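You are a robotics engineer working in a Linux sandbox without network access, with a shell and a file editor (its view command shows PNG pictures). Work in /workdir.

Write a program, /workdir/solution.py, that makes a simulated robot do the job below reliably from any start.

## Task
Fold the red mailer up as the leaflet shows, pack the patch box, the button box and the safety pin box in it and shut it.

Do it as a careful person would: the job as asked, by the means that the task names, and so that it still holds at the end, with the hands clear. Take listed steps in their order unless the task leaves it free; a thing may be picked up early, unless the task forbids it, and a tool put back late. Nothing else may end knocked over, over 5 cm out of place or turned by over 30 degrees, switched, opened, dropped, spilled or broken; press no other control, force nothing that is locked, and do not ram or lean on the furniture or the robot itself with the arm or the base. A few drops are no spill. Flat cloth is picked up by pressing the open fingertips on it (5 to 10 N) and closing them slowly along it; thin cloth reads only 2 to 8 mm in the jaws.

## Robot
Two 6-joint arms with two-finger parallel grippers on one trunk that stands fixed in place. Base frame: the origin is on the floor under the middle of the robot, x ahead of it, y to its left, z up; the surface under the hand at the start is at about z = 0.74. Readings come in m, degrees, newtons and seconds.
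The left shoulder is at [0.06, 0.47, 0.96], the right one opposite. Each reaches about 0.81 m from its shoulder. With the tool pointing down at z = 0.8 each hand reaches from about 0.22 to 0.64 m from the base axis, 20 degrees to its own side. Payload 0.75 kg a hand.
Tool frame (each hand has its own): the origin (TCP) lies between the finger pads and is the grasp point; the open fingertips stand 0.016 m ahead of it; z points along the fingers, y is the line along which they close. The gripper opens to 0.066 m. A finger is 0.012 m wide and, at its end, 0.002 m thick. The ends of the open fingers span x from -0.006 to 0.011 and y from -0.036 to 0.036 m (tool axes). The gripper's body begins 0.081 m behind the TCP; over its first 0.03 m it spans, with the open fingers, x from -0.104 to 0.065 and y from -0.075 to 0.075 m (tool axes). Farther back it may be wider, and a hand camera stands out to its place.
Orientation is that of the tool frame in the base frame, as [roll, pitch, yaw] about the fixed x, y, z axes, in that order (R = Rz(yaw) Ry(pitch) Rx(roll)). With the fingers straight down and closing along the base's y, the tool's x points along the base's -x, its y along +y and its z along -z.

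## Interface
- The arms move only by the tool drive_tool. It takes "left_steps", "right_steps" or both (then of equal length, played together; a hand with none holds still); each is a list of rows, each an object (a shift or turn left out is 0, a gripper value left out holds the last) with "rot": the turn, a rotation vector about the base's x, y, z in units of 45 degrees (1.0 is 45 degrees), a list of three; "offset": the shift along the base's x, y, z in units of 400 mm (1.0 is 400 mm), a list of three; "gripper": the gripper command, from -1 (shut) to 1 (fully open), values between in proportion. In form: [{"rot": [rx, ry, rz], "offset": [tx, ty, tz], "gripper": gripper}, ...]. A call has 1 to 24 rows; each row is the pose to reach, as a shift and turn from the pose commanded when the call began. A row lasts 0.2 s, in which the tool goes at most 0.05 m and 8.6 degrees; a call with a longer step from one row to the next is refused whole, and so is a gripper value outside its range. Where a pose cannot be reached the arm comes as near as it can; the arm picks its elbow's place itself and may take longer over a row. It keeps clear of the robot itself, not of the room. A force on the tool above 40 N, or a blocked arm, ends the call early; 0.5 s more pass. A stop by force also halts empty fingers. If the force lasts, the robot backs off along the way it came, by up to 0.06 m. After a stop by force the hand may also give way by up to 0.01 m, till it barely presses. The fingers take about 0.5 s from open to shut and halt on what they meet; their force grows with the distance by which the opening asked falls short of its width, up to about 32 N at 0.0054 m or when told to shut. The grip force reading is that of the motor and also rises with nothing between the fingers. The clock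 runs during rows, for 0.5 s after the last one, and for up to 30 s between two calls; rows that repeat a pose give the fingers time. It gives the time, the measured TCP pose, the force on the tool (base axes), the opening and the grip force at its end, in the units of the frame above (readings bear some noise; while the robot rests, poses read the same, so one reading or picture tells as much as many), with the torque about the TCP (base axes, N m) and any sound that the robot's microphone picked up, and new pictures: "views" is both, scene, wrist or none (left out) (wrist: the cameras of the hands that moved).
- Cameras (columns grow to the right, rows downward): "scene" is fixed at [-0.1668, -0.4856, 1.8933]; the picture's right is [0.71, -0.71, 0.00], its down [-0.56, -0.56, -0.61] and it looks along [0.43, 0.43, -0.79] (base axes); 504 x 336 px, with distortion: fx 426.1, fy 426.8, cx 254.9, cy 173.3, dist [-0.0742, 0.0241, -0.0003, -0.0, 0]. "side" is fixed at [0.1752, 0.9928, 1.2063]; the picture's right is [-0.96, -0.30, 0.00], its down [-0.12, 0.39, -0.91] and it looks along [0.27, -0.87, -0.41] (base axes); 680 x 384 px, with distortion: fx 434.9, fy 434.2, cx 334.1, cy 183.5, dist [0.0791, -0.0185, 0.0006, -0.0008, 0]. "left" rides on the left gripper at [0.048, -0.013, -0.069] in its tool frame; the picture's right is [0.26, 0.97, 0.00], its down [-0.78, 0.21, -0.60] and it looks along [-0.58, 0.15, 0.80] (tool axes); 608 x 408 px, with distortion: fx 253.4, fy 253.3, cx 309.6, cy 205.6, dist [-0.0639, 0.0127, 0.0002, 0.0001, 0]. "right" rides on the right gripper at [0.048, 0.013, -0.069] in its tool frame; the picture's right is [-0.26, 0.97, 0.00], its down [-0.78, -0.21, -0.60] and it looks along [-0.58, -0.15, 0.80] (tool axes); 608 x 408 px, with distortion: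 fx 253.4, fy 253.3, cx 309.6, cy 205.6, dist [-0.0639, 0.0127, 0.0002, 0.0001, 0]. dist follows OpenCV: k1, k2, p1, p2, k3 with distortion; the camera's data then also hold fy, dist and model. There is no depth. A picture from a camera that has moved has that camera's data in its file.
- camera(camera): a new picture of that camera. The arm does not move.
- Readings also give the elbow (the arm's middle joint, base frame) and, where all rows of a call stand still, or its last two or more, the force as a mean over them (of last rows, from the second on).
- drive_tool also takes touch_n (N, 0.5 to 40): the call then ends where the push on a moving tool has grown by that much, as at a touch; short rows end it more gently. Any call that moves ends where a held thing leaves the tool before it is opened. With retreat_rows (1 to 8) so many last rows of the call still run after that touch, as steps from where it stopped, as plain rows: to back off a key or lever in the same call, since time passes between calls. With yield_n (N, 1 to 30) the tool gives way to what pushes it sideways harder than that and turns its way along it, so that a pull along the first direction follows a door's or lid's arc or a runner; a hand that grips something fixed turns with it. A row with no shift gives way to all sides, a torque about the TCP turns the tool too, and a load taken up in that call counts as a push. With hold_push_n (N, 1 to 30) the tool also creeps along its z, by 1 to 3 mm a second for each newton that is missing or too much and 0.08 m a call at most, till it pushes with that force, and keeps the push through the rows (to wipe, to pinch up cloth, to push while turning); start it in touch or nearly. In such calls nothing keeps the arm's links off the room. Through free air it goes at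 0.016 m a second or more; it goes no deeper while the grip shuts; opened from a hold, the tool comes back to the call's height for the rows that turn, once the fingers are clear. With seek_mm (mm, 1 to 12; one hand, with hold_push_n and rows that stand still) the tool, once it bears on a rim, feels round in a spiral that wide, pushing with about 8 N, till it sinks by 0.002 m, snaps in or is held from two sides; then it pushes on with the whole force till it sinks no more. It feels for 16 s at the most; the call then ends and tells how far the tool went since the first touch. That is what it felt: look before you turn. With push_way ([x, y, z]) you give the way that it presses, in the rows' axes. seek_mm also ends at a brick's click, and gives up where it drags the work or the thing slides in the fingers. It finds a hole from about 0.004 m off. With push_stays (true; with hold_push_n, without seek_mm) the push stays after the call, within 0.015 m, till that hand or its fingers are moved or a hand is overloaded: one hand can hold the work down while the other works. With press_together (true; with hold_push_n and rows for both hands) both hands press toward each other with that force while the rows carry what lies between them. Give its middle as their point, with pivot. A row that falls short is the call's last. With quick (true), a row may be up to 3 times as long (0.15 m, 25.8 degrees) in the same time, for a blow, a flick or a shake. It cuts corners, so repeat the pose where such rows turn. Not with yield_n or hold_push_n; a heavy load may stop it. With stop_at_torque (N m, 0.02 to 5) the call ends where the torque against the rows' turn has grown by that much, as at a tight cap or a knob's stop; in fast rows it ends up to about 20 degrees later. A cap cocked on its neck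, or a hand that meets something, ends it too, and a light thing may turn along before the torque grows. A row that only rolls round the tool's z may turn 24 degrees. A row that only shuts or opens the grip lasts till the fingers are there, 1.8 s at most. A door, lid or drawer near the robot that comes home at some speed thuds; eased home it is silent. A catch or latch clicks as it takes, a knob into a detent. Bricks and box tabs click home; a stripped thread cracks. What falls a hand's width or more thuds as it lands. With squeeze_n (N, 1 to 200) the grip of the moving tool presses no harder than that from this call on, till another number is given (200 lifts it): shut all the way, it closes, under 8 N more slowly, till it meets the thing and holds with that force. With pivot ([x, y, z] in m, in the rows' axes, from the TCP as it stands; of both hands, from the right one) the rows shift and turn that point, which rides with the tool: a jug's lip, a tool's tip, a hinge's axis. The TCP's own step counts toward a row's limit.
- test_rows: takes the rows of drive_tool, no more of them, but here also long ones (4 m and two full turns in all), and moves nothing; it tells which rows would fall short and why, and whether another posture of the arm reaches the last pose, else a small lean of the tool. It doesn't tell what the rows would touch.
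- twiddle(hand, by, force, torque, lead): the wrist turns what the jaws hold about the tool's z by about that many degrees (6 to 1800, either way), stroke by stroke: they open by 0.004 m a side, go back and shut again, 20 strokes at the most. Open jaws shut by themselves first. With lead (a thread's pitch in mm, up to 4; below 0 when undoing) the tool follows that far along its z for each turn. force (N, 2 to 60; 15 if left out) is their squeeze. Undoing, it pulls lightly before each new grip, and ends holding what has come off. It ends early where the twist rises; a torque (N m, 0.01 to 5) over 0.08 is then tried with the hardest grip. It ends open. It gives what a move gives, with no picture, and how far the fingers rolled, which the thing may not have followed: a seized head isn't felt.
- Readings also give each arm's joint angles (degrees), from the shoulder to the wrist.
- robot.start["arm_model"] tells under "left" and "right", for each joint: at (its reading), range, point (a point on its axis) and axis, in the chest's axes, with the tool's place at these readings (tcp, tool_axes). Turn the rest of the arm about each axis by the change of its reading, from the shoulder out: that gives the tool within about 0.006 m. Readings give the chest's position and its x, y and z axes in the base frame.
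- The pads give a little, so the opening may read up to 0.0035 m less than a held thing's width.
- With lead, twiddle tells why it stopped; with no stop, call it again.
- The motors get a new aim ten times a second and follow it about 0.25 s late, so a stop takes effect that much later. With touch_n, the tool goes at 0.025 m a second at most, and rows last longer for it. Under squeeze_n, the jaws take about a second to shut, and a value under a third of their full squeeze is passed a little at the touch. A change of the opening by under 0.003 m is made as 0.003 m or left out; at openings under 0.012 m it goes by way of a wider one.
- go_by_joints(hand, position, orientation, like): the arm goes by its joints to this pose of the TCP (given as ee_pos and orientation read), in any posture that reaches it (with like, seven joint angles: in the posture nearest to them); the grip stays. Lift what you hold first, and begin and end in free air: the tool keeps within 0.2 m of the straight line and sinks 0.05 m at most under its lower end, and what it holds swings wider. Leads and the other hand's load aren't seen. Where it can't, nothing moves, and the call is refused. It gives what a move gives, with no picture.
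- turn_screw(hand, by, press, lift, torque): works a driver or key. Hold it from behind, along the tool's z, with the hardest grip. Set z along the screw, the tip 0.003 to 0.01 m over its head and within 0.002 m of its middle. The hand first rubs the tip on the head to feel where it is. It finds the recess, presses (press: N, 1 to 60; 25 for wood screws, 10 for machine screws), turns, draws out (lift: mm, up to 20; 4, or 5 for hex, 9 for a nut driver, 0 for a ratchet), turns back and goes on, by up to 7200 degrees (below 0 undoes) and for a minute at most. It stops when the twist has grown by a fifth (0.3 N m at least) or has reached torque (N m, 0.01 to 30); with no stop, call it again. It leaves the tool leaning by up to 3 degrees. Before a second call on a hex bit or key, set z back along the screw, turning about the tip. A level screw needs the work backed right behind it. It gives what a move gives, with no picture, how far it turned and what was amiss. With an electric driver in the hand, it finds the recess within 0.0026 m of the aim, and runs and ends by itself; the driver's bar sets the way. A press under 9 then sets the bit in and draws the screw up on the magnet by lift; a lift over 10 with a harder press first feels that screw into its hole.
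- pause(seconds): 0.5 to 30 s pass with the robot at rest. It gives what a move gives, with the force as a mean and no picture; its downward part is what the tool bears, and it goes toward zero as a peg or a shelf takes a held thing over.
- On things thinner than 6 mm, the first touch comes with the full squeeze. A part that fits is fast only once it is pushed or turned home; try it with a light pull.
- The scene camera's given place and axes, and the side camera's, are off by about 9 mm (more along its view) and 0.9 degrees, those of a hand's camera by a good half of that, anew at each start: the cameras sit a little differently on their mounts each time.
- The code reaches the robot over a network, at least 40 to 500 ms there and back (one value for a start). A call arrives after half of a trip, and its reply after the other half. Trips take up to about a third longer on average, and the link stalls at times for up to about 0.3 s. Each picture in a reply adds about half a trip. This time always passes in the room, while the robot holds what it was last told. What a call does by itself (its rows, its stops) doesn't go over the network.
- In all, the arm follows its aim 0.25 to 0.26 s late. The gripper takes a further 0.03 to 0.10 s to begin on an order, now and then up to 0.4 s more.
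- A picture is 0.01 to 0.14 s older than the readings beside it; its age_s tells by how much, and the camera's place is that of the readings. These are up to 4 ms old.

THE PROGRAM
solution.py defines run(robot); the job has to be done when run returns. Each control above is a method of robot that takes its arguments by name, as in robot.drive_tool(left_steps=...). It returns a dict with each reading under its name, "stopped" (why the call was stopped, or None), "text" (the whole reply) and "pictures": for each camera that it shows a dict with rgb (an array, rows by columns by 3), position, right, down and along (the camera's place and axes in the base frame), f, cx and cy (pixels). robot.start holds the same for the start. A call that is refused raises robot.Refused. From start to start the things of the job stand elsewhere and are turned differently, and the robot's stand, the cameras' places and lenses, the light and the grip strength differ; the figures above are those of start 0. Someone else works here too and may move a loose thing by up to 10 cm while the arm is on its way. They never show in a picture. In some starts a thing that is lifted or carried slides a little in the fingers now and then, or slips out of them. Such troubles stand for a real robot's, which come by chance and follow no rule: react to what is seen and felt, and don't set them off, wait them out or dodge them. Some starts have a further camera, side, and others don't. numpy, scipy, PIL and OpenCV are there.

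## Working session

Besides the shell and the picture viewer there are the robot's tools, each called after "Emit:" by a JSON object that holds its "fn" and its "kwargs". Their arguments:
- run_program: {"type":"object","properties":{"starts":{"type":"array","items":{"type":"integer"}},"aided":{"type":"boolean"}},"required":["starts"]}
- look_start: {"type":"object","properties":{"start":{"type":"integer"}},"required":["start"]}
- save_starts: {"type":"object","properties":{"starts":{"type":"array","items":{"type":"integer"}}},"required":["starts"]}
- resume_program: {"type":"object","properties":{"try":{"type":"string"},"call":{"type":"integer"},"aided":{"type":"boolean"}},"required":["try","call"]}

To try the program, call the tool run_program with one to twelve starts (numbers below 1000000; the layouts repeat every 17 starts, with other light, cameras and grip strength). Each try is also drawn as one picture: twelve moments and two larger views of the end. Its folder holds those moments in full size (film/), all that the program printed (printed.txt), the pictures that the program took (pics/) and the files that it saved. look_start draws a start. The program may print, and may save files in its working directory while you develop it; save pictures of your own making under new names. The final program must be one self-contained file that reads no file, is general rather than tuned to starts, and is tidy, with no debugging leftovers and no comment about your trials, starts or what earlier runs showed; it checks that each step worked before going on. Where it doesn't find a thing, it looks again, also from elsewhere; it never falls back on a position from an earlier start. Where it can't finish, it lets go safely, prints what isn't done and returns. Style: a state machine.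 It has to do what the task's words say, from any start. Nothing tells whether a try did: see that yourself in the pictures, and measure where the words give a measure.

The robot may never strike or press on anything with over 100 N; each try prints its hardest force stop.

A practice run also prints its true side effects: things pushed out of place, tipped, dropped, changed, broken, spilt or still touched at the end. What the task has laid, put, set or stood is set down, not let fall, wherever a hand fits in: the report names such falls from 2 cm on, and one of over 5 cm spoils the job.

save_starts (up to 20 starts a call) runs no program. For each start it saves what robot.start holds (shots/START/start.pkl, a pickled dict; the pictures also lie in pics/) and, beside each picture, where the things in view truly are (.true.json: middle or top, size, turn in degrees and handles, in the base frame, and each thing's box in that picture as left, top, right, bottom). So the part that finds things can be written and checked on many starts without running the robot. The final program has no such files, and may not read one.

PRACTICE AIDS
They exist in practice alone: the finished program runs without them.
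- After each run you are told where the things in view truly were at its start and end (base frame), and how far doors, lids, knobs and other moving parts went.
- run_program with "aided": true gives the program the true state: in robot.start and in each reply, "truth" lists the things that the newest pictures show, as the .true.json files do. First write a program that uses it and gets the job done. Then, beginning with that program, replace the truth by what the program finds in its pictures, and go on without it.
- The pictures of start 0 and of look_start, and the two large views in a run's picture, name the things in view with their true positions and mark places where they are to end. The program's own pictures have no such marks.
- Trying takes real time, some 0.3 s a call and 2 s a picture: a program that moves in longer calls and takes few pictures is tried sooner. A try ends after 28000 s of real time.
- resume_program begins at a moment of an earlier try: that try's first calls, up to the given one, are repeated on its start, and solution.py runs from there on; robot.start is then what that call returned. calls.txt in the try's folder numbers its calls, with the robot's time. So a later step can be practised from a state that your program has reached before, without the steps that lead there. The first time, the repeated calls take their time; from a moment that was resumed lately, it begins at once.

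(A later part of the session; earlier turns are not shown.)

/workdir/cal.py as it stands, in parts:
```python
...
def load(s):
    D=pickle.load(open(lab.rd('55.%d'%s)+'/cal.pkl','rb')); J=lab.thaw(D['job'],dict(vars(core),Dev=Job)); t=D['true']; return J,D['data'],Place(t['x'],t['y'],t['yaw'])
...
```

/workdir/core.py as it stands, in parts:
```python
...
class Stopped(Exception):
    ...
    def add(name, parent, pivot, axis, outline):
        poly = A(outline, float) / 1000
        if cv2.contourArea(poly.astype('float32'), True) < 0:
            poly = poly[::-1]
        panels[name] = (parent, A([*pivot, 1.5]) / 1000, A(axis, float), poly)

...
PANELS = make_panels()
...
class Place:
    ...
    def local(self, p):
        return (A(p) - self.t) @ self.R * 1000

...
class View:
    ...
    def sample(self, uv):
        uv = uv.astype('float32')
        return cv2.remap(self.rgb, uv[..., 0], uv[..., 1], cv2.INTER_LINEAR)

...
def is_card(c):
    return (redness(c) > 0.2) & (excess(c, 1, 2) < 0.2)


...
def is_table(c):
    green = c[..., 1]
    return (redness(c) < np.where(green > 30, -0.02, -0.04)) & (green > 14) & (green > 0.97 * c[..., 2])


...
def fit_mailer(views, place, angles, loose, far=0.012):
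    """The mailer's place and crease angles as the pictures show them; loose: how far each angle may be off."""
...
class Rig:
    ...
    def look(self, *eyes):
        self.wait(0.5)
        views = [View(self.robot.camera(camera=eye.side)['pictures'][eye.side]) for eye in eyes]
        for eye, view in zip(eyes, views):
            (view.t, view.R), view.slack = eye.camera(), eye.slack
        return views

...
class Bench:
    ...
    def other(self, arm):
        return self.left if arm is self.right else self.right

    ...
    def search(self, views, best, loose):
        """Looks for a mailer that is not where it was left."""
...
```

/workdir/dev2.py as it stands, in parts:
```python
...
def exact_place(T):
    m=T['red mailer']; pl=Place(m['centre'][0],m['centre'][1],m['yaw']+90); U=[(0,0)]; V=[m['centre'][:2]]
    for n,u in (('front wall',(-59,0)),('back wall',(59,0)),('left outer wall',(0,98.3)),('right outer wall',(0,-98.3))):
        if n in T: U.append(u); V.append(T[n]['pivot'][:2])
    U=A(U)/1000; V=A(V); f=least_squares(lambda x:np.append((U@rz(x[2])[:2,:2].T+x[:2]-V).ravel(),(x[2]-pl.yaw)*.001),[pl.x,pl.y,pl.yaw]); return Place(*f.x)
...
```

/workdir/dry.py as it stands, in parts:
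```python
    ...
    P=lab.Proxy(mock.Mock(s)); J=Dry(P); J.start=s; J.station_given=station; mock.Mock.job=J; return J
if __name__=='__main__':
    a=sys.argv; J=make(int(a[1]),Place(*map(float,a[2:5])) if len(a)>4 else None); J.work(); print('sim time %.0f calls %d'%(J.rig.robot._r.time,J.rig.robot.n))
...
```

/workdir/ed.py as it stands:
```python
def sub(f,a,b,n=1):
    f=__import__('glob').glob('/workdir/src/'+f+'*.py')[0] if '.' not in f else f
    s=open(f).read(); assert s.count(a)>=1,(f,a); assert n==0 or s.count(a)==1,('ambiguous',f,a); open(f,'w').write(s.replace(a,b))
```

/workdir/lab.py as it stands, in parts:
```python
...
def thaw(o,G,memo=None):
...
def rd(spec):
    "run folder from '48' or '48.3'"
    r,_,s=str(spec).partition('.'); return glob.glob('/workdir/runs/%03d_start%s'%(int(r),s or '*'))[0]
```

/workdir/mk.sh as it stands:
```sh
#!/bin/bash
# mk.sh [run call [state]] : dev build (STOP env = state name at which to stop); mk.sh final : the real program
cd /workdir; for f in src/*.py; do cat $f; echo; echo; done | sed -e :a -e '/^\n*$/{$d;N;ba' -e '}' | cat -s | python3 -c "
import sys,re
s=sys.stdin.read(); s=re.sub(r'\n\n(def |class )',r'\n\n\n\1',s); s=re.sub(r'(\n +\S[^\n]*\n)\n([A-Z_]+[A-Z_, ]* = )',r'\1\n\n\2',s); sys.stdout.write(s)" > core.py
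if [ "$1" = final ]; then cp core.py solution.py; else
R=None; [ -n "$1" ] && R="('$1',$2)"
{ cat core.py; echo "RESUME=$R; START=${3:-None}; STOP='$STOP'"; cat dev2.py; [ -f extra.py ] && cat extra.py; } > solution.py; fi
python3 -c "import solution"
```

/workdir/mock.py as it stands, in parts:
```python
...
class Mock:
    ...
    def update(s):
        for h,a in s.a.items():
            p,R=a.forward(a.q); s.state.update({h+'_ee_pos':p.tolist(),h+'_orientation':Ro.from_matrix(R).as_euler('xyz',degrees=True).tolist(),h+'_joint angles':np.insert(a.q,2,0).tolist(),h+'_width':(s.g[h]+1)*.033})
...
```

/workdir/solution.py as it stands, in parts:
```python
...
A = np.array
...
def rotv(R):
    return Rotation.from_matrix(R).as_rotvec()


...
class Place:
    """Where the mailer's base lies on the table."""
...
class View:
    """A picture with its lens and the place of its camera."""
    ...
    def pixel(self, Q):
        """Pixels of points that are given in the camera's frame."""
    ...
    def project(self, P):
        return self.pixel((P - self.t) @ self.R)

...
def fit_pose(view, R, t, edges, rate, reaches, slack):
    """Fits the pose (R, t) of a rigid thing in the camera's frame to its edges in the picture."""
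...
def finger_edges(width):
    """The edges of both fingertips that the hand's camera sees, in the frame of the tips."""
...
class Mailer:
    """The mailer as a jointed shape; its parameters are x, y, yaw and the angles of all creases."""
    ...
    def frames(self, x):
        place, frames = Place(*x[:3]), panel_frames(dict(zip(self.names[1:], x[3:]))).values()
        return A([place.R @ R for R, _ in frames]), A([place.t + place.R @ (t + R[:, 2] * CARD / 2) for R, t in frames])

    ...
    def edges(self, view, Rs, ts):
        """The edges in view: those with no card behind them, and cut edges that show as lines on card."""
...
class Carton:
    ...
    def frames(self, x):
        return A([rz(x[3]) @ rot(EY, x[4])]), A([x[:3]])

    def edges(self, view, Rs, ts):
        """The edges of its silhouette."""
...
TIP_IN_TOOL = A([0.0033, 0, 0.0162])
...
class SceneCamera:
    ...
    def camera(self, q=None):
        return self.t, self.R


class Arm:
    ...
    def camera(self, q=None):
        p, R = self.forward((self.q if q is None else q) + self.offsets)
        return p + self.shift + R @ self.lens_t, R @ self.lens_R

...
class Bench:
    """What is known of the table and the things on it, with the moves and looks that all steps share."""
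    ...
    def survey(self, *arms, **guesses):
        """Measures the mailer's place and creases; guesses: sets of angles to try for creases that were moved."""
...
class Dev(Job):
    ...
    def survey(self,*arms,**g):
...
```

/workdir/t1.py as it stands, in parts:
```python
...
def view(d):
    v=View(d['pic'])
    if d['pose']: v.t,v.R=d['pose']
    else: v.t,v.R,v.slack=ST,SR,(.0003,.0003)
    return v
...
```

```bash
cd /workdir; ls runs/061_start2/pics | head -60 | tr '\n' ' '; cat > cs.py <<'E'
"cs.py run ck : calibration residuals"
import sys,pickle,lab,solution
from solution import *
np.set_printoptions(precision=1,suppress=True,linewidth=170)
i,o=pickle.load(open(lab.rd(sys.argv[1])+'/ck_%04d.pkl'%int(sys.argv[2]),'rb')); J=lab.thaw(o,vars(solution))
for eye in (J.scene,J.left,J.right):
    if eye.side!='scene':
        print(eye.side,'off',eye.offsets,'shift',eye.shift*1e3,'lens',(eye.lens_t-eye.lens_given[1])*1e3,np.degrees(rotv(eye.lens_R@eye.lens_given[0].T)),'tip',(eye.lens_t+eye.lens_R@eye.tip_t)*1e3,np.degrees(rotv(eye.lens_R@eye.tip_R)))
        F=A(eye.finger_fits); print(np.c_[F[:,:3]*1e3,np.degrees(F[:,3:])])
    for q,index,fit,root in eye.sights:
        t,R=eye.camera(q); pl=J.places[index]; dR=R.T@pl.R@fit['R'].T; v=np.append(R.T@(pl.t-t)-dR@fit['t'],rotv(dR))
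        print(eye.side,index,fit['hits'],fit['found'],'z',root@v,'mm',(pl.t-t-R@fit['t'])*1e3,'deg',np.degrees(R@v[3:]))
E
python3 cs.py 61.2 301
```

```text
000_left.json 000_left.png 000_right.json 000_right.png 000_scene.json 000_scene.png 000_side.json 000_side.png 004_scene.json 004_scene.png 007_left.json 007_left.png 011_left.json 011_left.png 014_left.json 014_left.png 018_left.json 018_left.png 021_left.json 021_left.png 025_left.json 025_left.png 029_left.json 029_left.png 033_left.json 033_left.png 038_right.json 038_right.png 041_right.json 041_right.png 045_right.json 045_right.png 048_right.json 048_right.png 052_right.json 052_right.png 056_right.json 056_right.png 059_scene.json 059_scene.png 063_right.json 063_right.png 064_scene.json 064_scene.png 067_right.json 067_right.png 068_scene.json 068_scene.png 071_right.json 071_right.png 072_scene.json 072_scene.png 077_right.json 077_right.png 090_right.json 090_right.png 101_right.json 101_right.png 111_right.json 111_right.png scene 0 281 281 z [ 0.3 -0.  -0.4 -0.3 -0.2 -0.7] mm [-0.4  0.4  1. ] deg [0.1 0.1 0. ]
scene 0 287 288 z [ 0.3  0.  -0.4 -0.1 -0.2 -0.6] mm [-0.3  0.4  0.8] deg [0.  0.1 0. ]
scene 1 266 268 z [-0.4 -0.   0.4  0.4  0.1  0.4] mm [ 0.3 -0.3 -0.7] deg [-0.  -0.1 -0. ]
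scene 1 263 267 z [-0.3 -0.   0.3 -0.   0.3  0.5] mm [ 0.1 -0.1 -0.4] deg [ 0.1 -0.  -0. ]
left off [ 0.4 -0.2  0.4 -1.5 -2.3 -0. ] shift [ 0.  -0.3  0.4] lens [-0.7 -0.8  3.4] [ 0.4 -0.1 -0. ] tip [ 3.1  0.2 16.3] [ 0.  -0.3  0.3]
[[  2.5 -11.9  92.8  -0.2   0.1   0.4]
 [  2.5 -11.9  92.8  -0.3   0.1   0.4]
 [  2.5 -11.9  92.8  -0.3   0.1   0.4]
 [  2.5 -11.9  92.8  -0.3   0.1   0.4]
 [  2.5 -11.8  92.7  -0.3   0.    0.4]
 [  2.5 -11.9  92.8  -0.3   0.1   0.4]
 [  2.5 -11.9  92.7  -0.2   0.1   0.4]
 [  2.5 -11.9  92.8  -0.3  -0.    0.4]
 [  2.5 -11.9  92.8  -0.3   0.    0.4]
 [  2.5 -11.9  92.9  -0.3  -0.1   0.4]
 [  2.5 -11.9  92.9  -0.3   0.    0.4]
 [  2.5 -11.9  92.9  -0.4   0.    0.4]]
left 0 227 227 z [-0.3 -0.4  0.2 -0.3  0.1  0.7] mm [-0.1 -0.2 -0.2] deg [ 0.1 -0.   0. ]
left 0 229 231 z [-0.1  0.1  0.8 -0.1 -0.7 -0.5] mm [ 0.2 -0.2 -0.2] deg [-0.1 -0.  -0. ]
left 0 213 213 z [ 0.9 -1.4 -0.5 -0.2  1.   1.1] mm [-0.3  0.4 -0.4] deg [ 0.1 -0.1  0.1]
left 0 249 253 z [-0.   0.   0.1 -0.2 -1.2 -0.4] mm [ 0.1  0.  -0. ] deg [-0.1 -0.  -0.1]
left 0 218 224 z [-0.   0.1  1.   1.2 -0.6 -1.9] mm [-0.3 -0.3 -0.1] deg [0.2 0.1 0.1]
left 0 183 189 z [-0.1 -0.1 -0.   0.1  0.1 -0.6] mm [ 0.1 -0.1 -0.1] deg [-0. -0.  0.]
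left 0 212 213 z [ 1.5  0.2 -0.7  0.8  1.  -0.8] mm [ 0.7 -0.1  0.3] deg [ 0.  -0.   0.1]
left 0 175 180 z [-0.   0.6  0.8  0.8 -1.3  0. ] mm [ 0.   0.9 -0.9] deg [ 0.  -0.2 -0.1]
left 1 229 233 z [-0.5  0.5  0.1  0.1  0.2  0.9] mm [ 0.1 -0.3  0.1] deg [ 0.1 -0.  -0. ]
left 1 224 231 z [-0.6  0.4 -0.1  0.   0.8  0.2] mm [ 0.  -0.2  0.2] deg [0.1 0.  0. ]
left 1 213 219 z [-0.3 -0.5 -1.1  0.1  0.5  1.2] mm [-0.4  0.1 -0.1] deg [ 0.1 -0.   0. ]
left 1 248 257 z [ 0.2  0.8 -0.4 -0.5  0.1  0.2] mm [0.1 0.1 0.4] deg [ 0. -0.  0.]
right off [ 0.2  0.2 -0.4 -0.3 -1.4 -3.5] shift [-0.2 -0.2  0.6] lens [-0.6  4.4 -8.2] [-0.2 -0.7 -0.2] tip [ 5.1  3.4 11. ] [-0.7 -0.4  1.3]
[[ -3.5 -17.9  97.1   0.4  -0.5   1.4]
 [ -3.4 -17.9  97.1   0.4  -0.6   1.4]
 [ -3.4 -17.9  97.1   0.4  -0.6   1.4]
 [ -3.5 -18.   97.2   0.4  -0.7   1.4]
 [ -6.  -19.7 103.9   0.3  -0.6   0.5]]
right 0 256 257 z [-0.   0.   0.2 -0.5  0.3  0.2] mm [0.  0.1 0. ] deg [0.1 0.  0. ]
right 0 232 238 z [ 0.4 -0.3 -0.5 -0.1 -0.2  0.6] mm [-0.2 -0.1  0. ] deg [ 0.  0. -0.]
right 0 214 217 z [-0.5  0.1 -0.6 -0.1  0.5 -1. ] mm [-0.  -0.3  0. ] deg [-0.  -0.1  0.1]
right 0 232 236 z [ 0.4 -1.  -1.  -0.6 -0.1 -0.2] mm [-0.3 -0.2 -0.3] deg [ 0. -0. -0.]
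right 0 102 105 z [ 1.9 -0.4 -0.  -0.6 -0.5  1. ] mm [ 0.7  0.8 -0.4] deg [-0.  -0.2 -0.1]
right 0 184 184 z [-0.4  0.2 -0.6 -0.1 -0.   0.4] mm [0.2 0.1 0.3] deg [-0.  0. -0.]
right 1 287 292 z [-0.1  0.2  0.2  0.2 -0.4 -0.4] mm [ 0.1 -0.  -0. ] deg [-0.1 -0.  -0. ]
right 1 194 195 z [ 0.8 -0.2  0.3  0.3 -0.5  0. ] mm [-0.3  0.3 -0.2] deg [-0.  -0.  -0.1]
right 1 213 216 z [-0.2  0.7  0.3 -0.1  0.2 -0.5] mm [0.3 0.1 0.1] deg [-0. -0.  0.]
right 1 211 213 z [ 0.1 -0.2  0.5  0.  -0.1 -0.1] mm [ 0.1  0.1 -0.1] deg [-0. -0. -0.]
right 1 78 78 z [ 0.3 -0.5  0.   0.3  0.6 -0.3] mm [-0.3  0.3  0.2] deg [0.1 0.1 0.1]
right 1 220 223 z [-0.5  0.8 -1.   0.4  0.8  0.3] mm [0.1 0.  0.6] deg [-0.1  0.   0. ]
right 1 134 134 z [-0.9  0.4 -0.1 -0.7 -0.5 -0.4] mm [-0.3 -0.2  0.1] deg [-0.1  0.  -0.1]
right 1 191 192 z [ 1.  -0.4 -0.3 -0.   0.7  0.4] mm [-0.1 -0.4  0. ] deg [-0.1  0.   0.1]
```

```bash
cd /workdir; cat > ff.py <<'E'
"ff.py run ck side pic... : finger fits overlay"
import sys,pickle,json,lab,solution
from solution import *
np.set_printoptions(precision=1,suppress=True,linewidth=170)
d=lab.rd(sys.argv[1]); i,o=pickle.load(open(d+'/ck_%04d.pkl'%int(sys.argv[2]),'rb')); J=lab.thaw(o,vars(solution)); arm=getattr(J,sys.argv[3]); ims=[]
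for n in sys.argv[4:]:
    f=f'{d}/pics/{n}_{arm.side}.'; pic=json.load(open(f+'json')); pic['rgb']=cv2.imread(f+'png')[...,::-1].copy(); v=View(pic)
    R0=arm.lens_given[0].T; t0=R0@(TIP_IN_TOOL-arm.lens_given[1])
    fit=fit_pose(v,R0,t0,lambda e:finger_edges(.066),finger_on_light,(40,25,12,6,3),(.005,.01)); print(n,t0*1e3,fit['t']*1e3,fit['hits'],fit['found'],np.degrees(rotv(fit['R']@R0.T)))
    im=cv2.resize((255*(v.rgb/255)**.6).astype('uint8')[...,::-1],None,fx=2,fy=2,interpolation=cv2.INTER_CUBIC); P=finger_edges(.066)[0]
    for (R,t),col in (((R0,t0),(0,0,255)),((fit['R'],fit['t']),(0,255,255))):
        for u in v.pixel(P@R.T+t): cv2.circle(im,tuple(((u+.5)*2-.5).round().astype(int)),1,col,-1)
    ims.append(im[230:600])
cv2.imwrite('v/a.png',np.vstack(ims))
E
python3 ff.py 61.2 301 right 038 041 045 048 052 056 >/dev/null; python3 ff.py 61.2 301 right 038 045 052
```

```text
038 [ -1.2 -13.4  96.2] [ -3.5 -17.9  97.1] 56 56 [ 0.4 -0.5  1.4]
045 [ -1.2 -13.4  96.2] [ -6.2 -19.7 103.9] 68 68 [ 0.3 -0.3  0.4]
052 [ -1.2 -13.4  96.2] [ -6.1 -19.7 104. ] 68 68 [ 0.3 -0.4  0.5]
```

View /workdir/v/a.png

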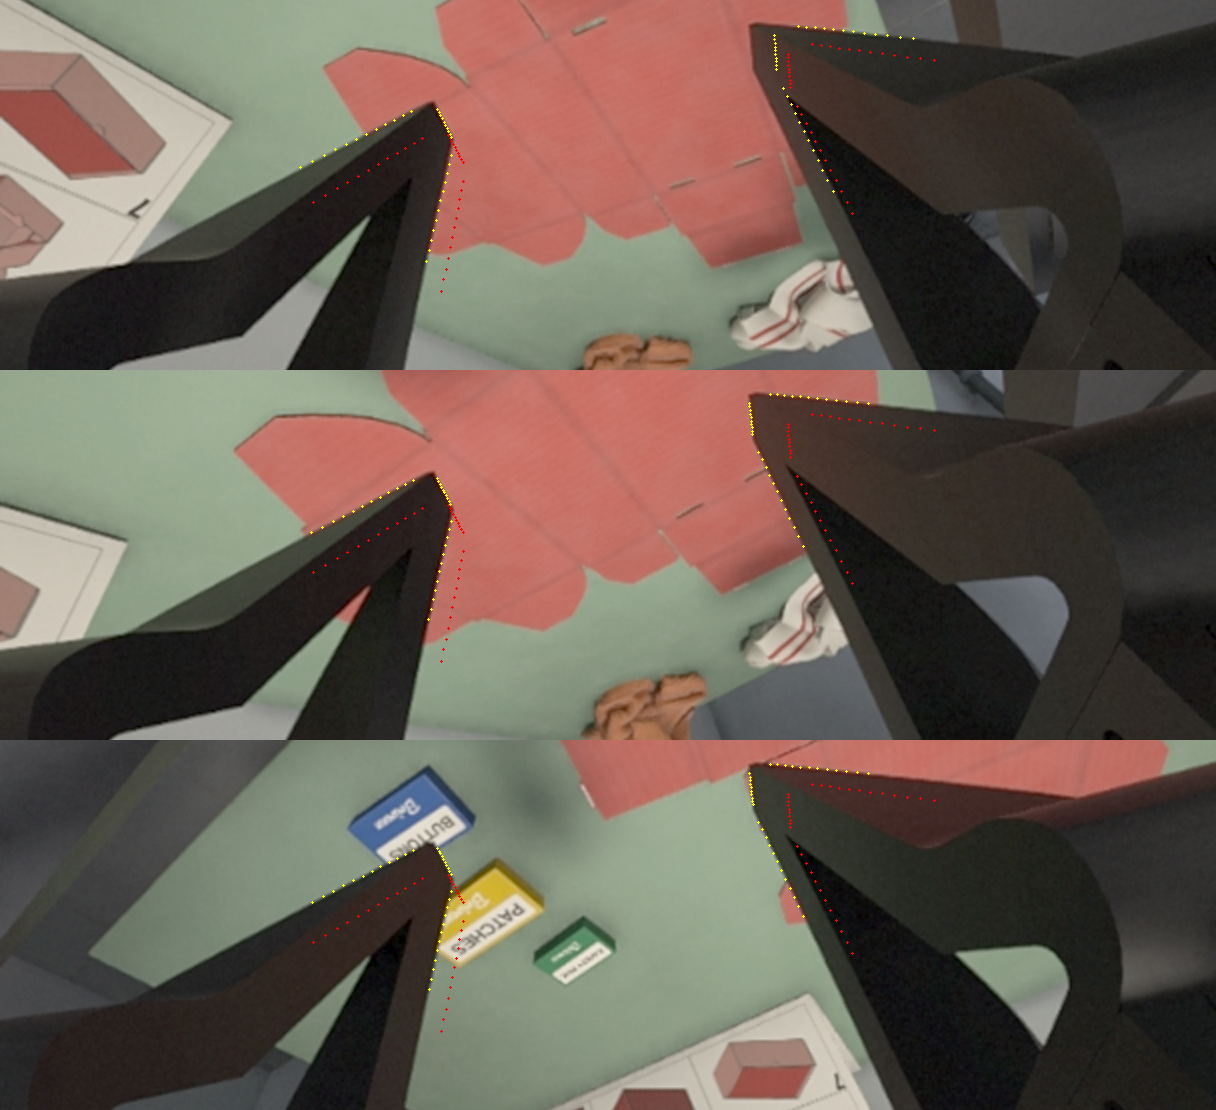

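```bash
cd /workdir; cat ed.py; ls shots | tr '\n' ' '; cat > sv.py <<'E'
"sv.py run n... : redo surveys, overlay (fit cyan/yellow) into v/a.png"
import sys,pickle,lab,solution
from solution import *
def load(f):
    d=pickle.load(open(f,'rb')); V=[]
    for x in d['views']:
        v=View.__new__(View); v.__dict__.update(x); v.rgb=v.rgb.astype('float32'); V.append(v)
    d['V']=V; d['pl']=Place(d['place']['x'],d['place']['y'],d['place']['yaw']); return d
def draw(v,place,ang,sc=2):
    im=cv2.resize((255*(v.rgb/255)**.7).astype('uint8')[...,::-1],None,fx=sc,fy=sc,interpolation=cv2.INTER_CUBIC); M=Mailer(); Rs,ts=M.frames([place.x,place.y,place.yaw]+[ang.get(k,0) for k in M.names[1:]])
    for (rate,part,P,al,ac),col in zip(M.edges(v,Rs,ts),((255,255,0),(0,255,255))):
        for u in v.project(P): cv2.circle(im,tuple(((u+.5)*sc-.5).round().astype(int)),1,col,-1)
    return im
def redo(d):
    B=Bench.__new__(Bench); B.place=d['pl']; B.angles=dict(d['angles']); B.scene=None
    class R: look=staticmethod(lambda *e:d['V'])
    B.rig=R; return B,B.survey(*[None]*(len(d['V'])-1),**d['guess'])
if __name__=='__main__':
    rows=[]
    for n in sys.argv[2:]:
        d=load(lab.rd(sys.argv[1])+'/sv_%04d.pkl'%int(n)); B,b=redo(d); print(n,b['hits'],b['sought'],{k:(round(a),round(d['true'].get(k,999)),b['share'][k]) for k,a in b['angles'].items() if abs(a)>3})
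        ims=[draw(v,b['place'],b['angles'],1.5) for v in d['V']]; H=max(i.shape[0] for i in ims); rows.append(np.hstack([np.pad(i,((0,H-i.shape[0]),(0,0),(0,0))) for i in ims]))
    W=max(r.shape[1] for r in rows); cv2.imwrite('v/a.png',np.vstack([np.pad(r,((0,0),(0,W-r.shape[1]),(0,0))) for r in rows]))
E
python3 sv.py 61.3 264 343
```

```text
def sub(f,a,b,n=1):
    f=__import__('glob').glob('/workdir/src/'+f+'*.py')[0] if '.' not in f else f
    s=open(f).read(); assert s.count(a)>=1,(f,a); assert n==0 or s.count(a)==1,('ambiguous',f,a); open(f,'w').write(s.replace(a,b))
0 1 10 11 12 13 14 15 16 2 3 4 5 6 7 8 9 264 333 722 {'back': (95, 0, (30, 40)), 'lid': (7, 10, (0, 5)), 'lbe': (-10, -10, (14, 51)), 'rbe': (-10, -10, (19, 48))}
343 287 760 {'front': (81, 80, (76, 142)), 'back': (91, 77, (7, 17)), 'lid': (8, 13, (0, 8)), 'lfe': (88, 89, (0, 18)), 'lbe': (92, 90, (7, 40)), 'rfe': (86, 89, (27, 28)), 'rbe': (-9, -9, (2, 41))}
```

View /workdir/v/a.png

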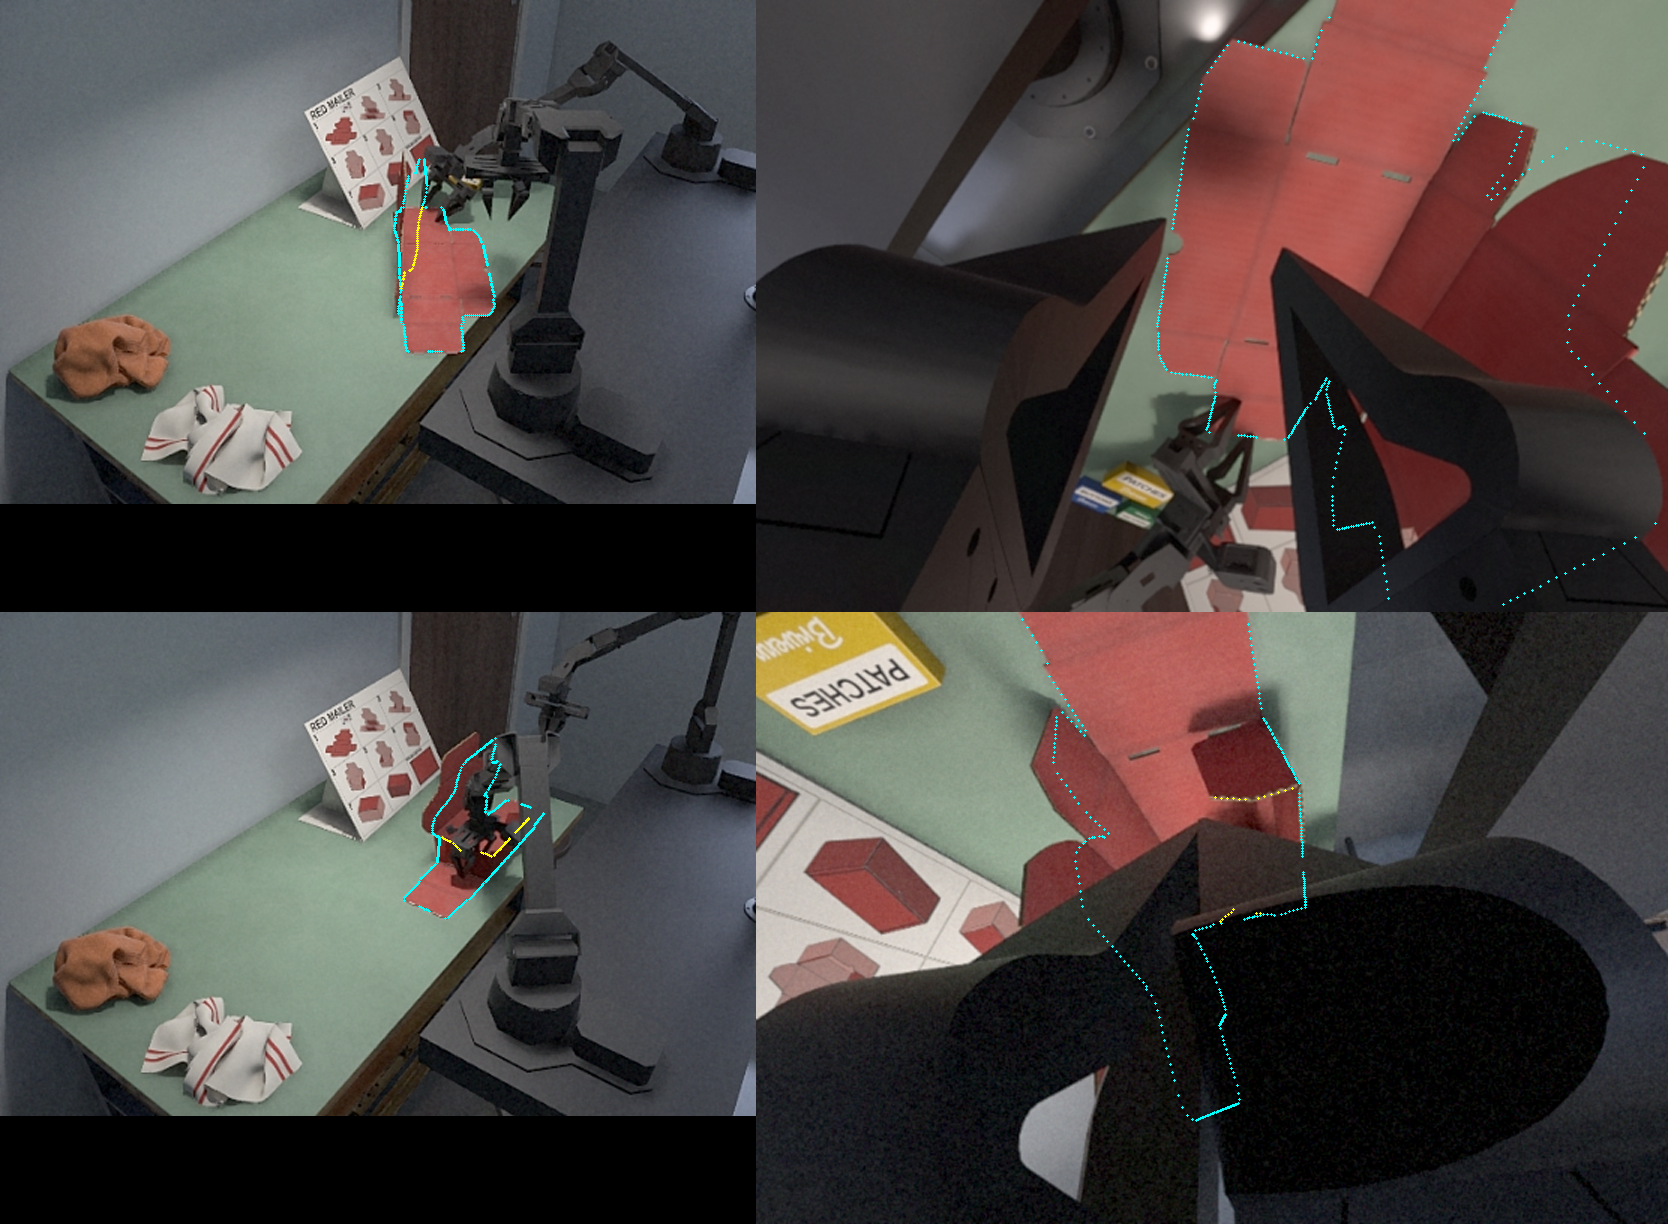

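```bash
cd /workdir; cp -r src old/src_061; python3 - <<'E'
from ed import sub
sub('b2','''    return dict(place=Place(*x[:3]), angles=dict(zip(creases, x[3:])), spread=dict(zip(creases, spread[3:])),
                vague=max(spread[0], spread[1], spread[2] / 500), hits=int(hit.sum()), sought=len(hit),
                share={k: (int(hit[part == i].sum()), int((part == i).sum())) for i, k in enumerate(shape.names)})''',
'''    wrong = sum(shape.belied(view, x) for view in views)
    return dict(place=Place(*x[:3]), angles=dict(zip(creases, x[3:])), wrong=dict(zip(shape.names, wrong)),
                vague=max(spread[0], spread[1], spread[2] / 500), hits=int(hit.sum()), sought=len(hit),
                score=hit.sum() - wrong.sum())''')
sub('b2','''                (cut_on_card, self.part[line], P[line], along[line], across[line])]
''','''                (cut_on_card, self.part[line], P[line], along[line], across[line])]

    def belied(self, view, x):
        """For each panel, at how many points of its outline the picture has table inside or card outside."""
        _, part, P, _, across = self.edges(view, *self.frames(x))[0]
        if len(P) == 0:
            return np.zeros(len(self.names))
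        step = across * 4 * np.linalg.norm(P - view.t, axis=1, keepdims=True) / view.K[0, 0]
        inner, outer = view.sample(view.project(A([P - step, P + step])))
        return np.bincount(part, is_table(inner) | (is_card(outer) & (outer[:, 0] > 45)), len(self.names))
''')
sub('c_','''        fit = fit_pose(view, self.tip_R, self.tip_t, lambda eye: finger_edges(self.width), finger_on_light,
                       (40, 25, 12, 6, 3), (0.005, 0.01))
        if fit and fit['hits'] > 55:''','''        fits = [fit_pose(view, self.tip_R, self.tip_t + A([across, 0, deeper]), lambda eye: finger_edges(self.width),
                         finger_on_light, (40, 25, 12, 6, 3), (0.005, 0.01))
                for across, deeper in itertools.product((0, -0.006, 0.006), (0, -0.009, 0.009))]
        fit = max(filter(None, fits), key=lambda found: found['hits'], default=None)
        if fit and fit['hits'] > 60:''')
E
./mk.sh; cat > sa.py <<'E'
"sa.py run n : per-start results of a survey"
from sv import *
for n in sys.argv[2:]:
    d=load(lab.rd(sys.argv[1])+'/sv_%04d.pkl'%int(n)); g=d['guess']; A0=d['angles']
    loose={k:1.0 if abs(a)<4 else 3.0 for k,a in A0.items()}|dict.fromkeys(g,10.0)
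    for a in [A0|dict(zip(g,v)) for v in zip(*g.values())]+[A0|d['true']]:
        b=fit_mailer(d['V'],d['pl'],a,loose); print(n,[round(a[k]) for k in g],b['hits'],b['score'],{k:round(v) for k,v in b['angles'].items() if k in g or k in('front','back','lid')},{k:int(v) for k,v in b['wrong'].items() if v>3})
E
python3 sa.py 61.3 264 343 681 707; python3 sa.py 61.16 336 705 723
```

```text
264 [85, 5] 301 286.0 {'front': 0, 'back': 84, 'lid': 5} {'lbe': 5, 'lo': 5}
264 [70, 5] 258 163.0 {'front': 0, 'back': 66, 'lid': 4} {'lid': 4, 'lbe': 26, 'lw': 40, 'rbe': 13, 'rw': 10}
264 [100, 5] 333 241.0 {'front': 1, 'back': 95, 'lid': 7} {'tuck': 26, 'lbe': 14, 'lw': 29, 'lo': 4, 'rbe': 4, 'rw': 12}
264 [55, 5] 241 131.0 {'front': 0, 'back': 57, 'lid': 6} {'lbe': 30, 'lw': 41, 'rbe': 19, 'rw': 18}
264 [0, 10] 244 29.0 {'front': 0, 'back': 6, 'lid': 3} {'lid': 6, 'tuck': 84, 'lbe': 23, 'lw': 47, 'rbe': 22, 'rw': 32}
343 [89] 287 184.0 {'front': 81, 'back': 91, 'lid': 8, 'rfe': 86} {'tuck': 31, 'lw': 25, 'rbe': 25, 'rw': 14, 'ro': 5}
343 [74] 283 179.0 {'front': 81, 'back': 91, 'lid': 8, 'rfe': 73} {'tuck': 31, 'lw': 25, 'rbe': 25, 'rw': 15, 'ro': 5}
343 [104] 286 182.0 {'front': 81, 'back': 91, 'lid': 8, 'rfe': 88} {'tuck': 31, 'lw': 25, 'rbe': 25, 'rw': 15, 'ro': 5}
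343 [55] 282 179.0 {'front': 81, 'back': 91, 'lid': 9, 'rfe': 54} {'tuck': 31, 'lw': 25, 'rbe': 25, 'rw': 14, 'ro': 5}
343 [30] 279 175.0 {'front': 81, 'back': 91, 'lid': 9, 'rfe': 30} {'tuck': 31, 'lw': 25, 'rbe': 25, 'rw': 15, 'ro': 5}
343 [0] 219 105.0 {'front': 82, 'back': 91, 'lid': 8, 'rfe': 0} {'tuck': 31, 'lw': 25, 'rfe': 11, 'rbe': 25, 'rw': 14, 'ro': 5}
343 [89] 385 367.0 {'front': 81, 'back': 77, 'lid': 12, 'rfe': 89} {'tuck': 4, 'rbe': 4, 'rw': 5, 'ro': 5}
681 [90] 264 126.0 {'front': 90, 'back': 89, 'lid': -14, 'rw': 90} {'lid': 33, 'tuck': 17, 'lw': 26, 'lo': 11, 'rw': 39}
681 [75] 289 145.0 {'front': 90, 'back': 87, 'lid': -15, 'rw': 63} {'lid': 32, 'tuck': 19, 'lw': 36, 'lo': 11, 'rw': 33}
681 [105] 272 145.0 {'front': 90, 'back': 89, 'lid': -14, 'rw': 107} {'lid': 33, 'tuck': 16, 'lw': 26, 'lo': 11, 'rw': 29}
681 [50] 292 170.0 {'front': 90, 'back': 91, 'lid': -13, 'rw': 46} {'lid': 40, 'tuck': 10, 'lw': 21, 'lo': 11, 'rw': 28}
681 [0] 297 191.0 {'front': 90, 'back': 91, 'lid': -13, 'rw': -1} {'lid': 16, 'tuck': 12, 'lw': 23, 'lo': 11, 'rw': 32}
681 [8] 319 258.0 {'front': 90, 'back': 91, 'lid': 3, 'rw': 6} {'lid': 5, 'tuck': 5, 'lw': 25, 'lo': 10, 'rw': 4}
707 [90] 244 118.0 {'front': 88, 'back': 95, 'lid': -11, 'rw': 89} {'base': 32, 'front': 5, 'lid': 19, 'lw': 12, 'rw': 14, 'ro': 36, 'rt': 4}
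707 [75] 246 80.0 {'front': 88, 'back': 95, 'lid': -11, 'rw': 73} {'base': 31, 'front': 5, 'lid': 30, 'tuck': 9, 'lw': 21, 'lo': 5, 'lt': 4, 'rw': 19, 'ro': 37, 'rt': 4}
707 [105] 244 123.0 {'front': 89, 'back': 95, 'lid': -11, 'rw': 105} {'base': 31, 'front': 5, 'lid': 19, 'lw': 11, 'rw': 13, 'ro': 36, 'rt': 4}
707 [50] 239 62.0 {'front': 88, 'back': 95, 'lid': -11, 'rw': 41} {'base': 31, 'front': 4, 'lid': 29, 'tuck': 9, 'lw': 23, 'lo': 10, 'lt': 10, 'rw': 15, 'ro': 39, 'rt': 6}
707 [0] 198 21.0 {'front': 88, 'back': 95, 'lid': -11, 'rw': 0} {'base': 33, 'front': 5, 'lid': 15, 'tuck': 9, 'lw': 25, 'lo': 11, 'lt': 10, 'rw': 26, 'ro': 39, 'rt': 4}
707 [86] 224 78.0 {'front': 89, 'back': 91, 'lid': -3, 'rw': 88} {'base': 31, 'front': 5, 'lid': 27, 'tuck': 7, 'lw': 15, 'rw': 18, 'ro': 37, 'rt': 4}
336 [89] 367 317.0 {'front': 88, 'back': 81, 'lid': 12, 'lfe': 94} {'front': 29, 'lfe': 5, 'lbe': 4, 'lo': 4}
336 [74] 352 296.0 {'front': 89, 'back': 81, 'lid': 12, 'lfe': 76} {'front': 28, 'lfe': 8, 'lbe': 4, 'lw': 4, 'lo': 5, 'rfe': 5}
336 [104] 357 304.0 {'front': 89, 'back': 81, 'lid': 12, 'lfe': 102} {'front': 28, 'lfe': 6, 'lbe': 4, 'lw': 4, 'lo': 4, 'rfe': 5}
336 [55] 351 297.0 {'front': 89, 'back': 81, 'lid': 12, 'lfe': 55} {'front': 29, 'lfe': 7, 'lbe': 4, 'lo': 4, 'rfe': 5}
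336 [30] 350 296.0 {'front': 89, 'back': 81, 'lid': 12, 'lfe': 30} {'front': 29, 'lfe': 7, 'lbe': 4, 'lo': 4, 'rfe': 5}
336 [0] 342 292.0 {'front': 89, 'back': 81, 'lid': 12, 'lfe': 1} {'front': 23, 'lfe': 6, 'lbe': 4, 'lw': 4, 'lo': 5, 'rfe': 6}
336 [89] 432 412.0 {'front': 80, 'back': 82, 'lid': 12, 'lfe': 91} {'lw': 4, 'lo': 5}
705 [90] 526 514.0 {'front': 90, 'back': 92, 'lid': -5, 'rw': 94} {'lid': 4}
705 [75] 520 501.0 {'front': 90, 'back': 92, 'lid': -5, 'rw': 75} {'lid': 4, 'lw': 5}
705 [105] 530 511.0 {'front': 90, 'back': 92, 'lid': -4, 'rw': 104} {'tuck': 13}
705 [50] 489 463.0 {'front': 90, 'back': 92, 'lid': -5, 'rw': 50} {'lid': 4, 'lw': 8, 'lo': 5, 'lt': 4}
705 [0] 472 430.0 {'front': 90, 'back': 93, 'lid': -6, 'rw': 0} {'lw': 8, 'lo': 4, 'lt': 4, 'rw': 21}
705 [88] 536 508.0 {'front': 90, 'back': 90, 'lid': -1, 'rw': 93} {'tuck': 18}
723 [90] 605 604.0 {'front': 90, 'back': 92, 'lid': -2, 'lw': 89} {}
723 [75] 614 610.0 {'front': 90, 'back': 92, 'lid': -2, 'lw': 84} {}
723 [105] 600 598.0 {'front': 90, 'back': 92, 'lid': -2, 'lw': 91} {}
723 [50] 580 540.0 {'front': 90, 'back': 92, 'lid': -2, 'lw': 52} {'lw': 19, 'lo': 7, 'lt': 6}
723 [0] 521 459.0 {'front': 90, 'back': 93, 'lid': -4, 'lw': 0} {'tuck': 9, 'lw': 25, 'lo': 10, 'lt': 10}
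723 [88] 624 623.0 {'front': 90, 'back': 91, 'lid': 0, 'lw': 88} {}
```

Emit:
{"fn": "save_starts", "kwargs": {"starts": [17,18,19,20,21,22,23,24,25,26,27,28,29,30,31,32,33,34,35,36]}}

```text
shots/17: start.pkl, pics/000_scene.true.json, pics/000_right.true.json, pics/000_left.true.json, pics/000_side.true.json
shots/18: start.pkl, pics/000_scene.true.json, pics/000_right.true.json, pics/000_left.true.json, pics/000_side.true.json
shots/19: start.pkl, pics/000_scene.true.json, pics/000_right.true.json, pics/000_left.true.json, pics/000_side.true.json
shots/20: start.pkl, pics/000_scene.true.json, pics/000_right.true.json, pics/000_left.true.json, pics/000_side.true.json
shots/21: start.pkl, pics/000_scene.true.json, pics/000_right.true.json, pics/000_left.true.json, pics/000_side.true.json
shots/22: start.pkl, pics/000_scene.true.json, pics/000_right.true.json, pics/000_left.true.json, pics/000_side.true.json
shots/23: start.pkl, pics/000_scene.true.json, pics/000_right.true.json, pics/000_left.true.json, pics/000_side.true.json
shots/24: start.pkl, pics/000_scene.true.json, pics/000_right.true.json, pics/000_left.true.json, pics/000_side.true.json
shots/25: start.pkl, pics/000_scene.true.json, pics/000_right.true.json, pics/000_left.true.json, pics/000_side.true.json
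shots/26: start.pkl, pics/000_scene.true.json, pics/000_right.true.json, pics/000_left.true.json, pics/000_side.true.json
shots/27: start.pkl, pics/000_scene.true.json, pics/000_right.true.json, pics/000_left.true.json, pics/000_side.true.json
shots/28: start.pkl, pics/000_scene.true.json, pics/000_right.true.json, pics/000_left.true.json, pics/000_side.true.json
shots/29: start.pkl, pics/000_scene.true.json, pics/000_right.true.json, pics/000_left.true.json, pics/000_side.true.json
shots/30: start.pkl, pics/000_scene.true.json, pics/000_right.true.json, pics/000_left.true.json, pics/000_side.true.json
shots/31: start.pkl, pics/000_scene.true.json, pics/000_right.true.json, pics/000_left.true.json, pics/000_side.true.json
shots/32: start.pkl, pics/000_scene.true.json, pics/000_right.true.json, pics/000_left.true.json, pics/000_side.true.json
shots/33: start.pkl, pics/000_scene.true.json, pics/000_right.true.json, pics/000_left.true.json, pics/000_side.true.json
shots/34: start.pkl, pics/000_scene.true.json, pics/000_right.true.json, pics/000_left.true.json, pics/000_side.true.json
shots/35: start.pkl, pics/000_scene.true.json, pics/000_right.true.json, pics/000_left.true.json, pics/000_side.true.json
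shots/36: start.pkl, pics/000_scene.true.json, pics/000_right.true.json, pics/000_left.true.json, pics/000_side.true.json
```

```bash
cd /workdir; python3 - <<'E'
from ed import sub
sub('b2','''class Carton:''','''def amend(views, best, loose):
    """Improves a fit that the pictures belie, by trying other places and other angles for the creases in question."""
    for _ in range(5):
        place, angles, creases = best['place'], best['angles'], set()
        for panel in (panel for panel, count in best['wrong'].items() if count > 10):
            while panel:
                creases.add(panel)
                panel = PANELS[panel][0]
        fits = [fit_mailer(views, place, angles | {crease: angles[crease] + change}, loose | {crease: 6})
                for crease in creases - {'base'} for change in (-11, 11)]
        if sum(best['wrong'].values()) > 50:
            fits += [fit_mailer(views, Place(*(A([place.x, place.y, place.yaw]) + change)), angles, loose)
                     for sign in (1, -1) for change in sign * np.diag([0.012, 0.012, 6])]
        fit = max(fits, key=lambda other: other['score'], default=best)
        if fit['score'] < best['score'] + 15:
            break
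        best = fit
    return best


class Carton:''')
sub('d_','''        starts = [self.angles | dict(zip(guesses, v)) for v in zip(*guesses.values())] or [self.angles]
        views = self.rig.look(self.scene, *arms)
        best = max((fit_mailer(views, self.place, angles, loose) for angles in starts), key=lambda fit: fit['hits'])
        if best['hits'] < 0.3 * best['sought'] or best['vague'] > 0.002:
            best = self.search(views, best, loose)
        self.place = best['place']
        for crease in {'front', 'back', 'lid', 'lfe', 'lbe', 'rfe', 'rbe', *guesses}:
            self.angles[crease] = best['angles'][crease]
        return best
''','''        starts = [dict(zip(guesses, values)) for values in zip(*guesses.values())] or [{}]
        views = self.rig.look(self.scene, *arms)

        def likeliest(place, angles):
            fits = [fit_mailer(views, place, angles | start, loose) for start in starts]
            return max(fits, key=lambda fit: fit['score'] + 12 * (fit is fits[0]))

        first = likeliest(self.place, self.angles)
        best = amend(views, first, loose)
        if best['score'] < 0.2 * best['sought'] or best['vague'] > 0.002:
            best = amend(views, self.search(views, best, loose), loose)
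        if best is not first:
            best = max(likeliest(best['place'], best['angles']), best, key=lambda fit: fit['score'] - 12 * (fit is best))
        self.place = best['place']
        for crease, angle in best['angles'].items():
            if crease in ('front', 'back', 'lid', *guesses) or crease[-1] == 'e' or abs(angle - self.angles[crease]) > 8:
                self.angles[crease] = angle
        return best
''')
sub('d_','''            best = fit if fit['hits'] > 1.2 * best['hits'] else best''','''            best = fit if fit['score'] > best['score'] + 40 else best''')
E
./mk.sh; cat > sb.py <<'E'
"sb.py runs... : all surveys again; prints those with errors"
from sv import *
import glob,time,multiprocessing as mp
cv2.setNumThreads(1)
def one(f):
    d=load(f); t=time.time()
    try: B,b=redo(d)
    except Trouble: return f,'TROUBLE',None
    e=exact_place(d['T']); T=d['true']
    bad={k:'%.0f/%.0f'%(a,T[k]) for k,a in B.angles.items() if k in T and abs(a-T[k])>(3 if k in('front','back','lid') else 6) and (k in d['guess'] or k in('front','back','lid') or abs(a-d['angles'][k])>5)}
    return f,'s%d/%d t%.0f %s %s'%(b['score'],b['sought'],time.time()-t,'tilt' if d['T']['red mailer']['tilt'] else '',bad),(A([*e.local(B.place.t)[:2],B.place.yaw-e.yaw]),bool(bad))
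if __name__=='__main__':
  with mp.Pool(2) as P:
    for run in sys.argv[1:]:
        R=P.map(one,sorted(glob.glob(lab.rd(run)+'/sv_*.pkl'))); med=np.median([r[2][0] for r in R if r[2]],0); print(run,len(R),'median',med.round(1))
        for f,s,x in R:
            if not x or x[1] or abs(x[0]-med).max()>2.5: print('  ',f[-8:-4],s,x and (x[0]-med).round(1))
E
export OMP_NUM_THREADS=1 OPENBLAS_NUM_THREADS=1; time python3 sb.py 61.3 61.16
```

```text
61.3 42 median [-3.2 -1.1 -0.2]
   0144 s534/653 t0  {} [ 0.2  2.6 -0. ]
   0149 s512/646 t0  {} [ 0.3  2.6 -0. ]
   0162 s534/656 t0  {} [0.5 2.6 0. ]
   0167 s512/643 t0  {} [0.6 2.7 0. ]
   0177 s533/650 t0  {} [ 0.4  2.7 -0.1]
   0264 s286/506 t0  {'back': '84/0', 'lid': '5/10'} [-1.1  2.9  0.5]
   0268 s287/523 t1  {'back': '94/84', 'lid': '-3/10'} [0.5 1.5 0.1]
   0303 s432/784 t3  {'lid': '8/11'} [-0.7  0.2  0. ]
   0409 s298/689 t1  {'front': '88/85'} [-0.3 -0.9  0. ]
   0603 s237/779 t6  {'tuck': '11/0'} [ 0.6 -0.5 -0.1]
   0681 s296/853 t9  {'rw': '18/8'} [-5.5  1.7 -5.9]
   0707 s186/629 t4 tilt {'back': '95/90', 'lid': '-10/-0'} [-0.5 10.7 -2.1]
61.16 52 median [-2.8 -0.1 -0.1]
   0250 s385/625 t0  {'lid': '11/8'} [-0.1  1.9  0. ]
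   0308 s576/831 t1  {} [ 2.9  1.2 -2. ]
   0362 s366/727 t1  {'front': '84/79'} [ 0.   0.6 -0.1]
   0705 s514/823 t1 tilt {'lid': '-5/-2', 'rw': '94/88'} [0.3 3.1 1.6]
   0747 s601/882 t1 tilt {} [ 0.3 -5.3  0. ]
   0789 s400/699 t2  {} [ 4.3 -1.  -3.7]
real	1m10.362s
user	2m12.359s
sys	0m0.410s
```

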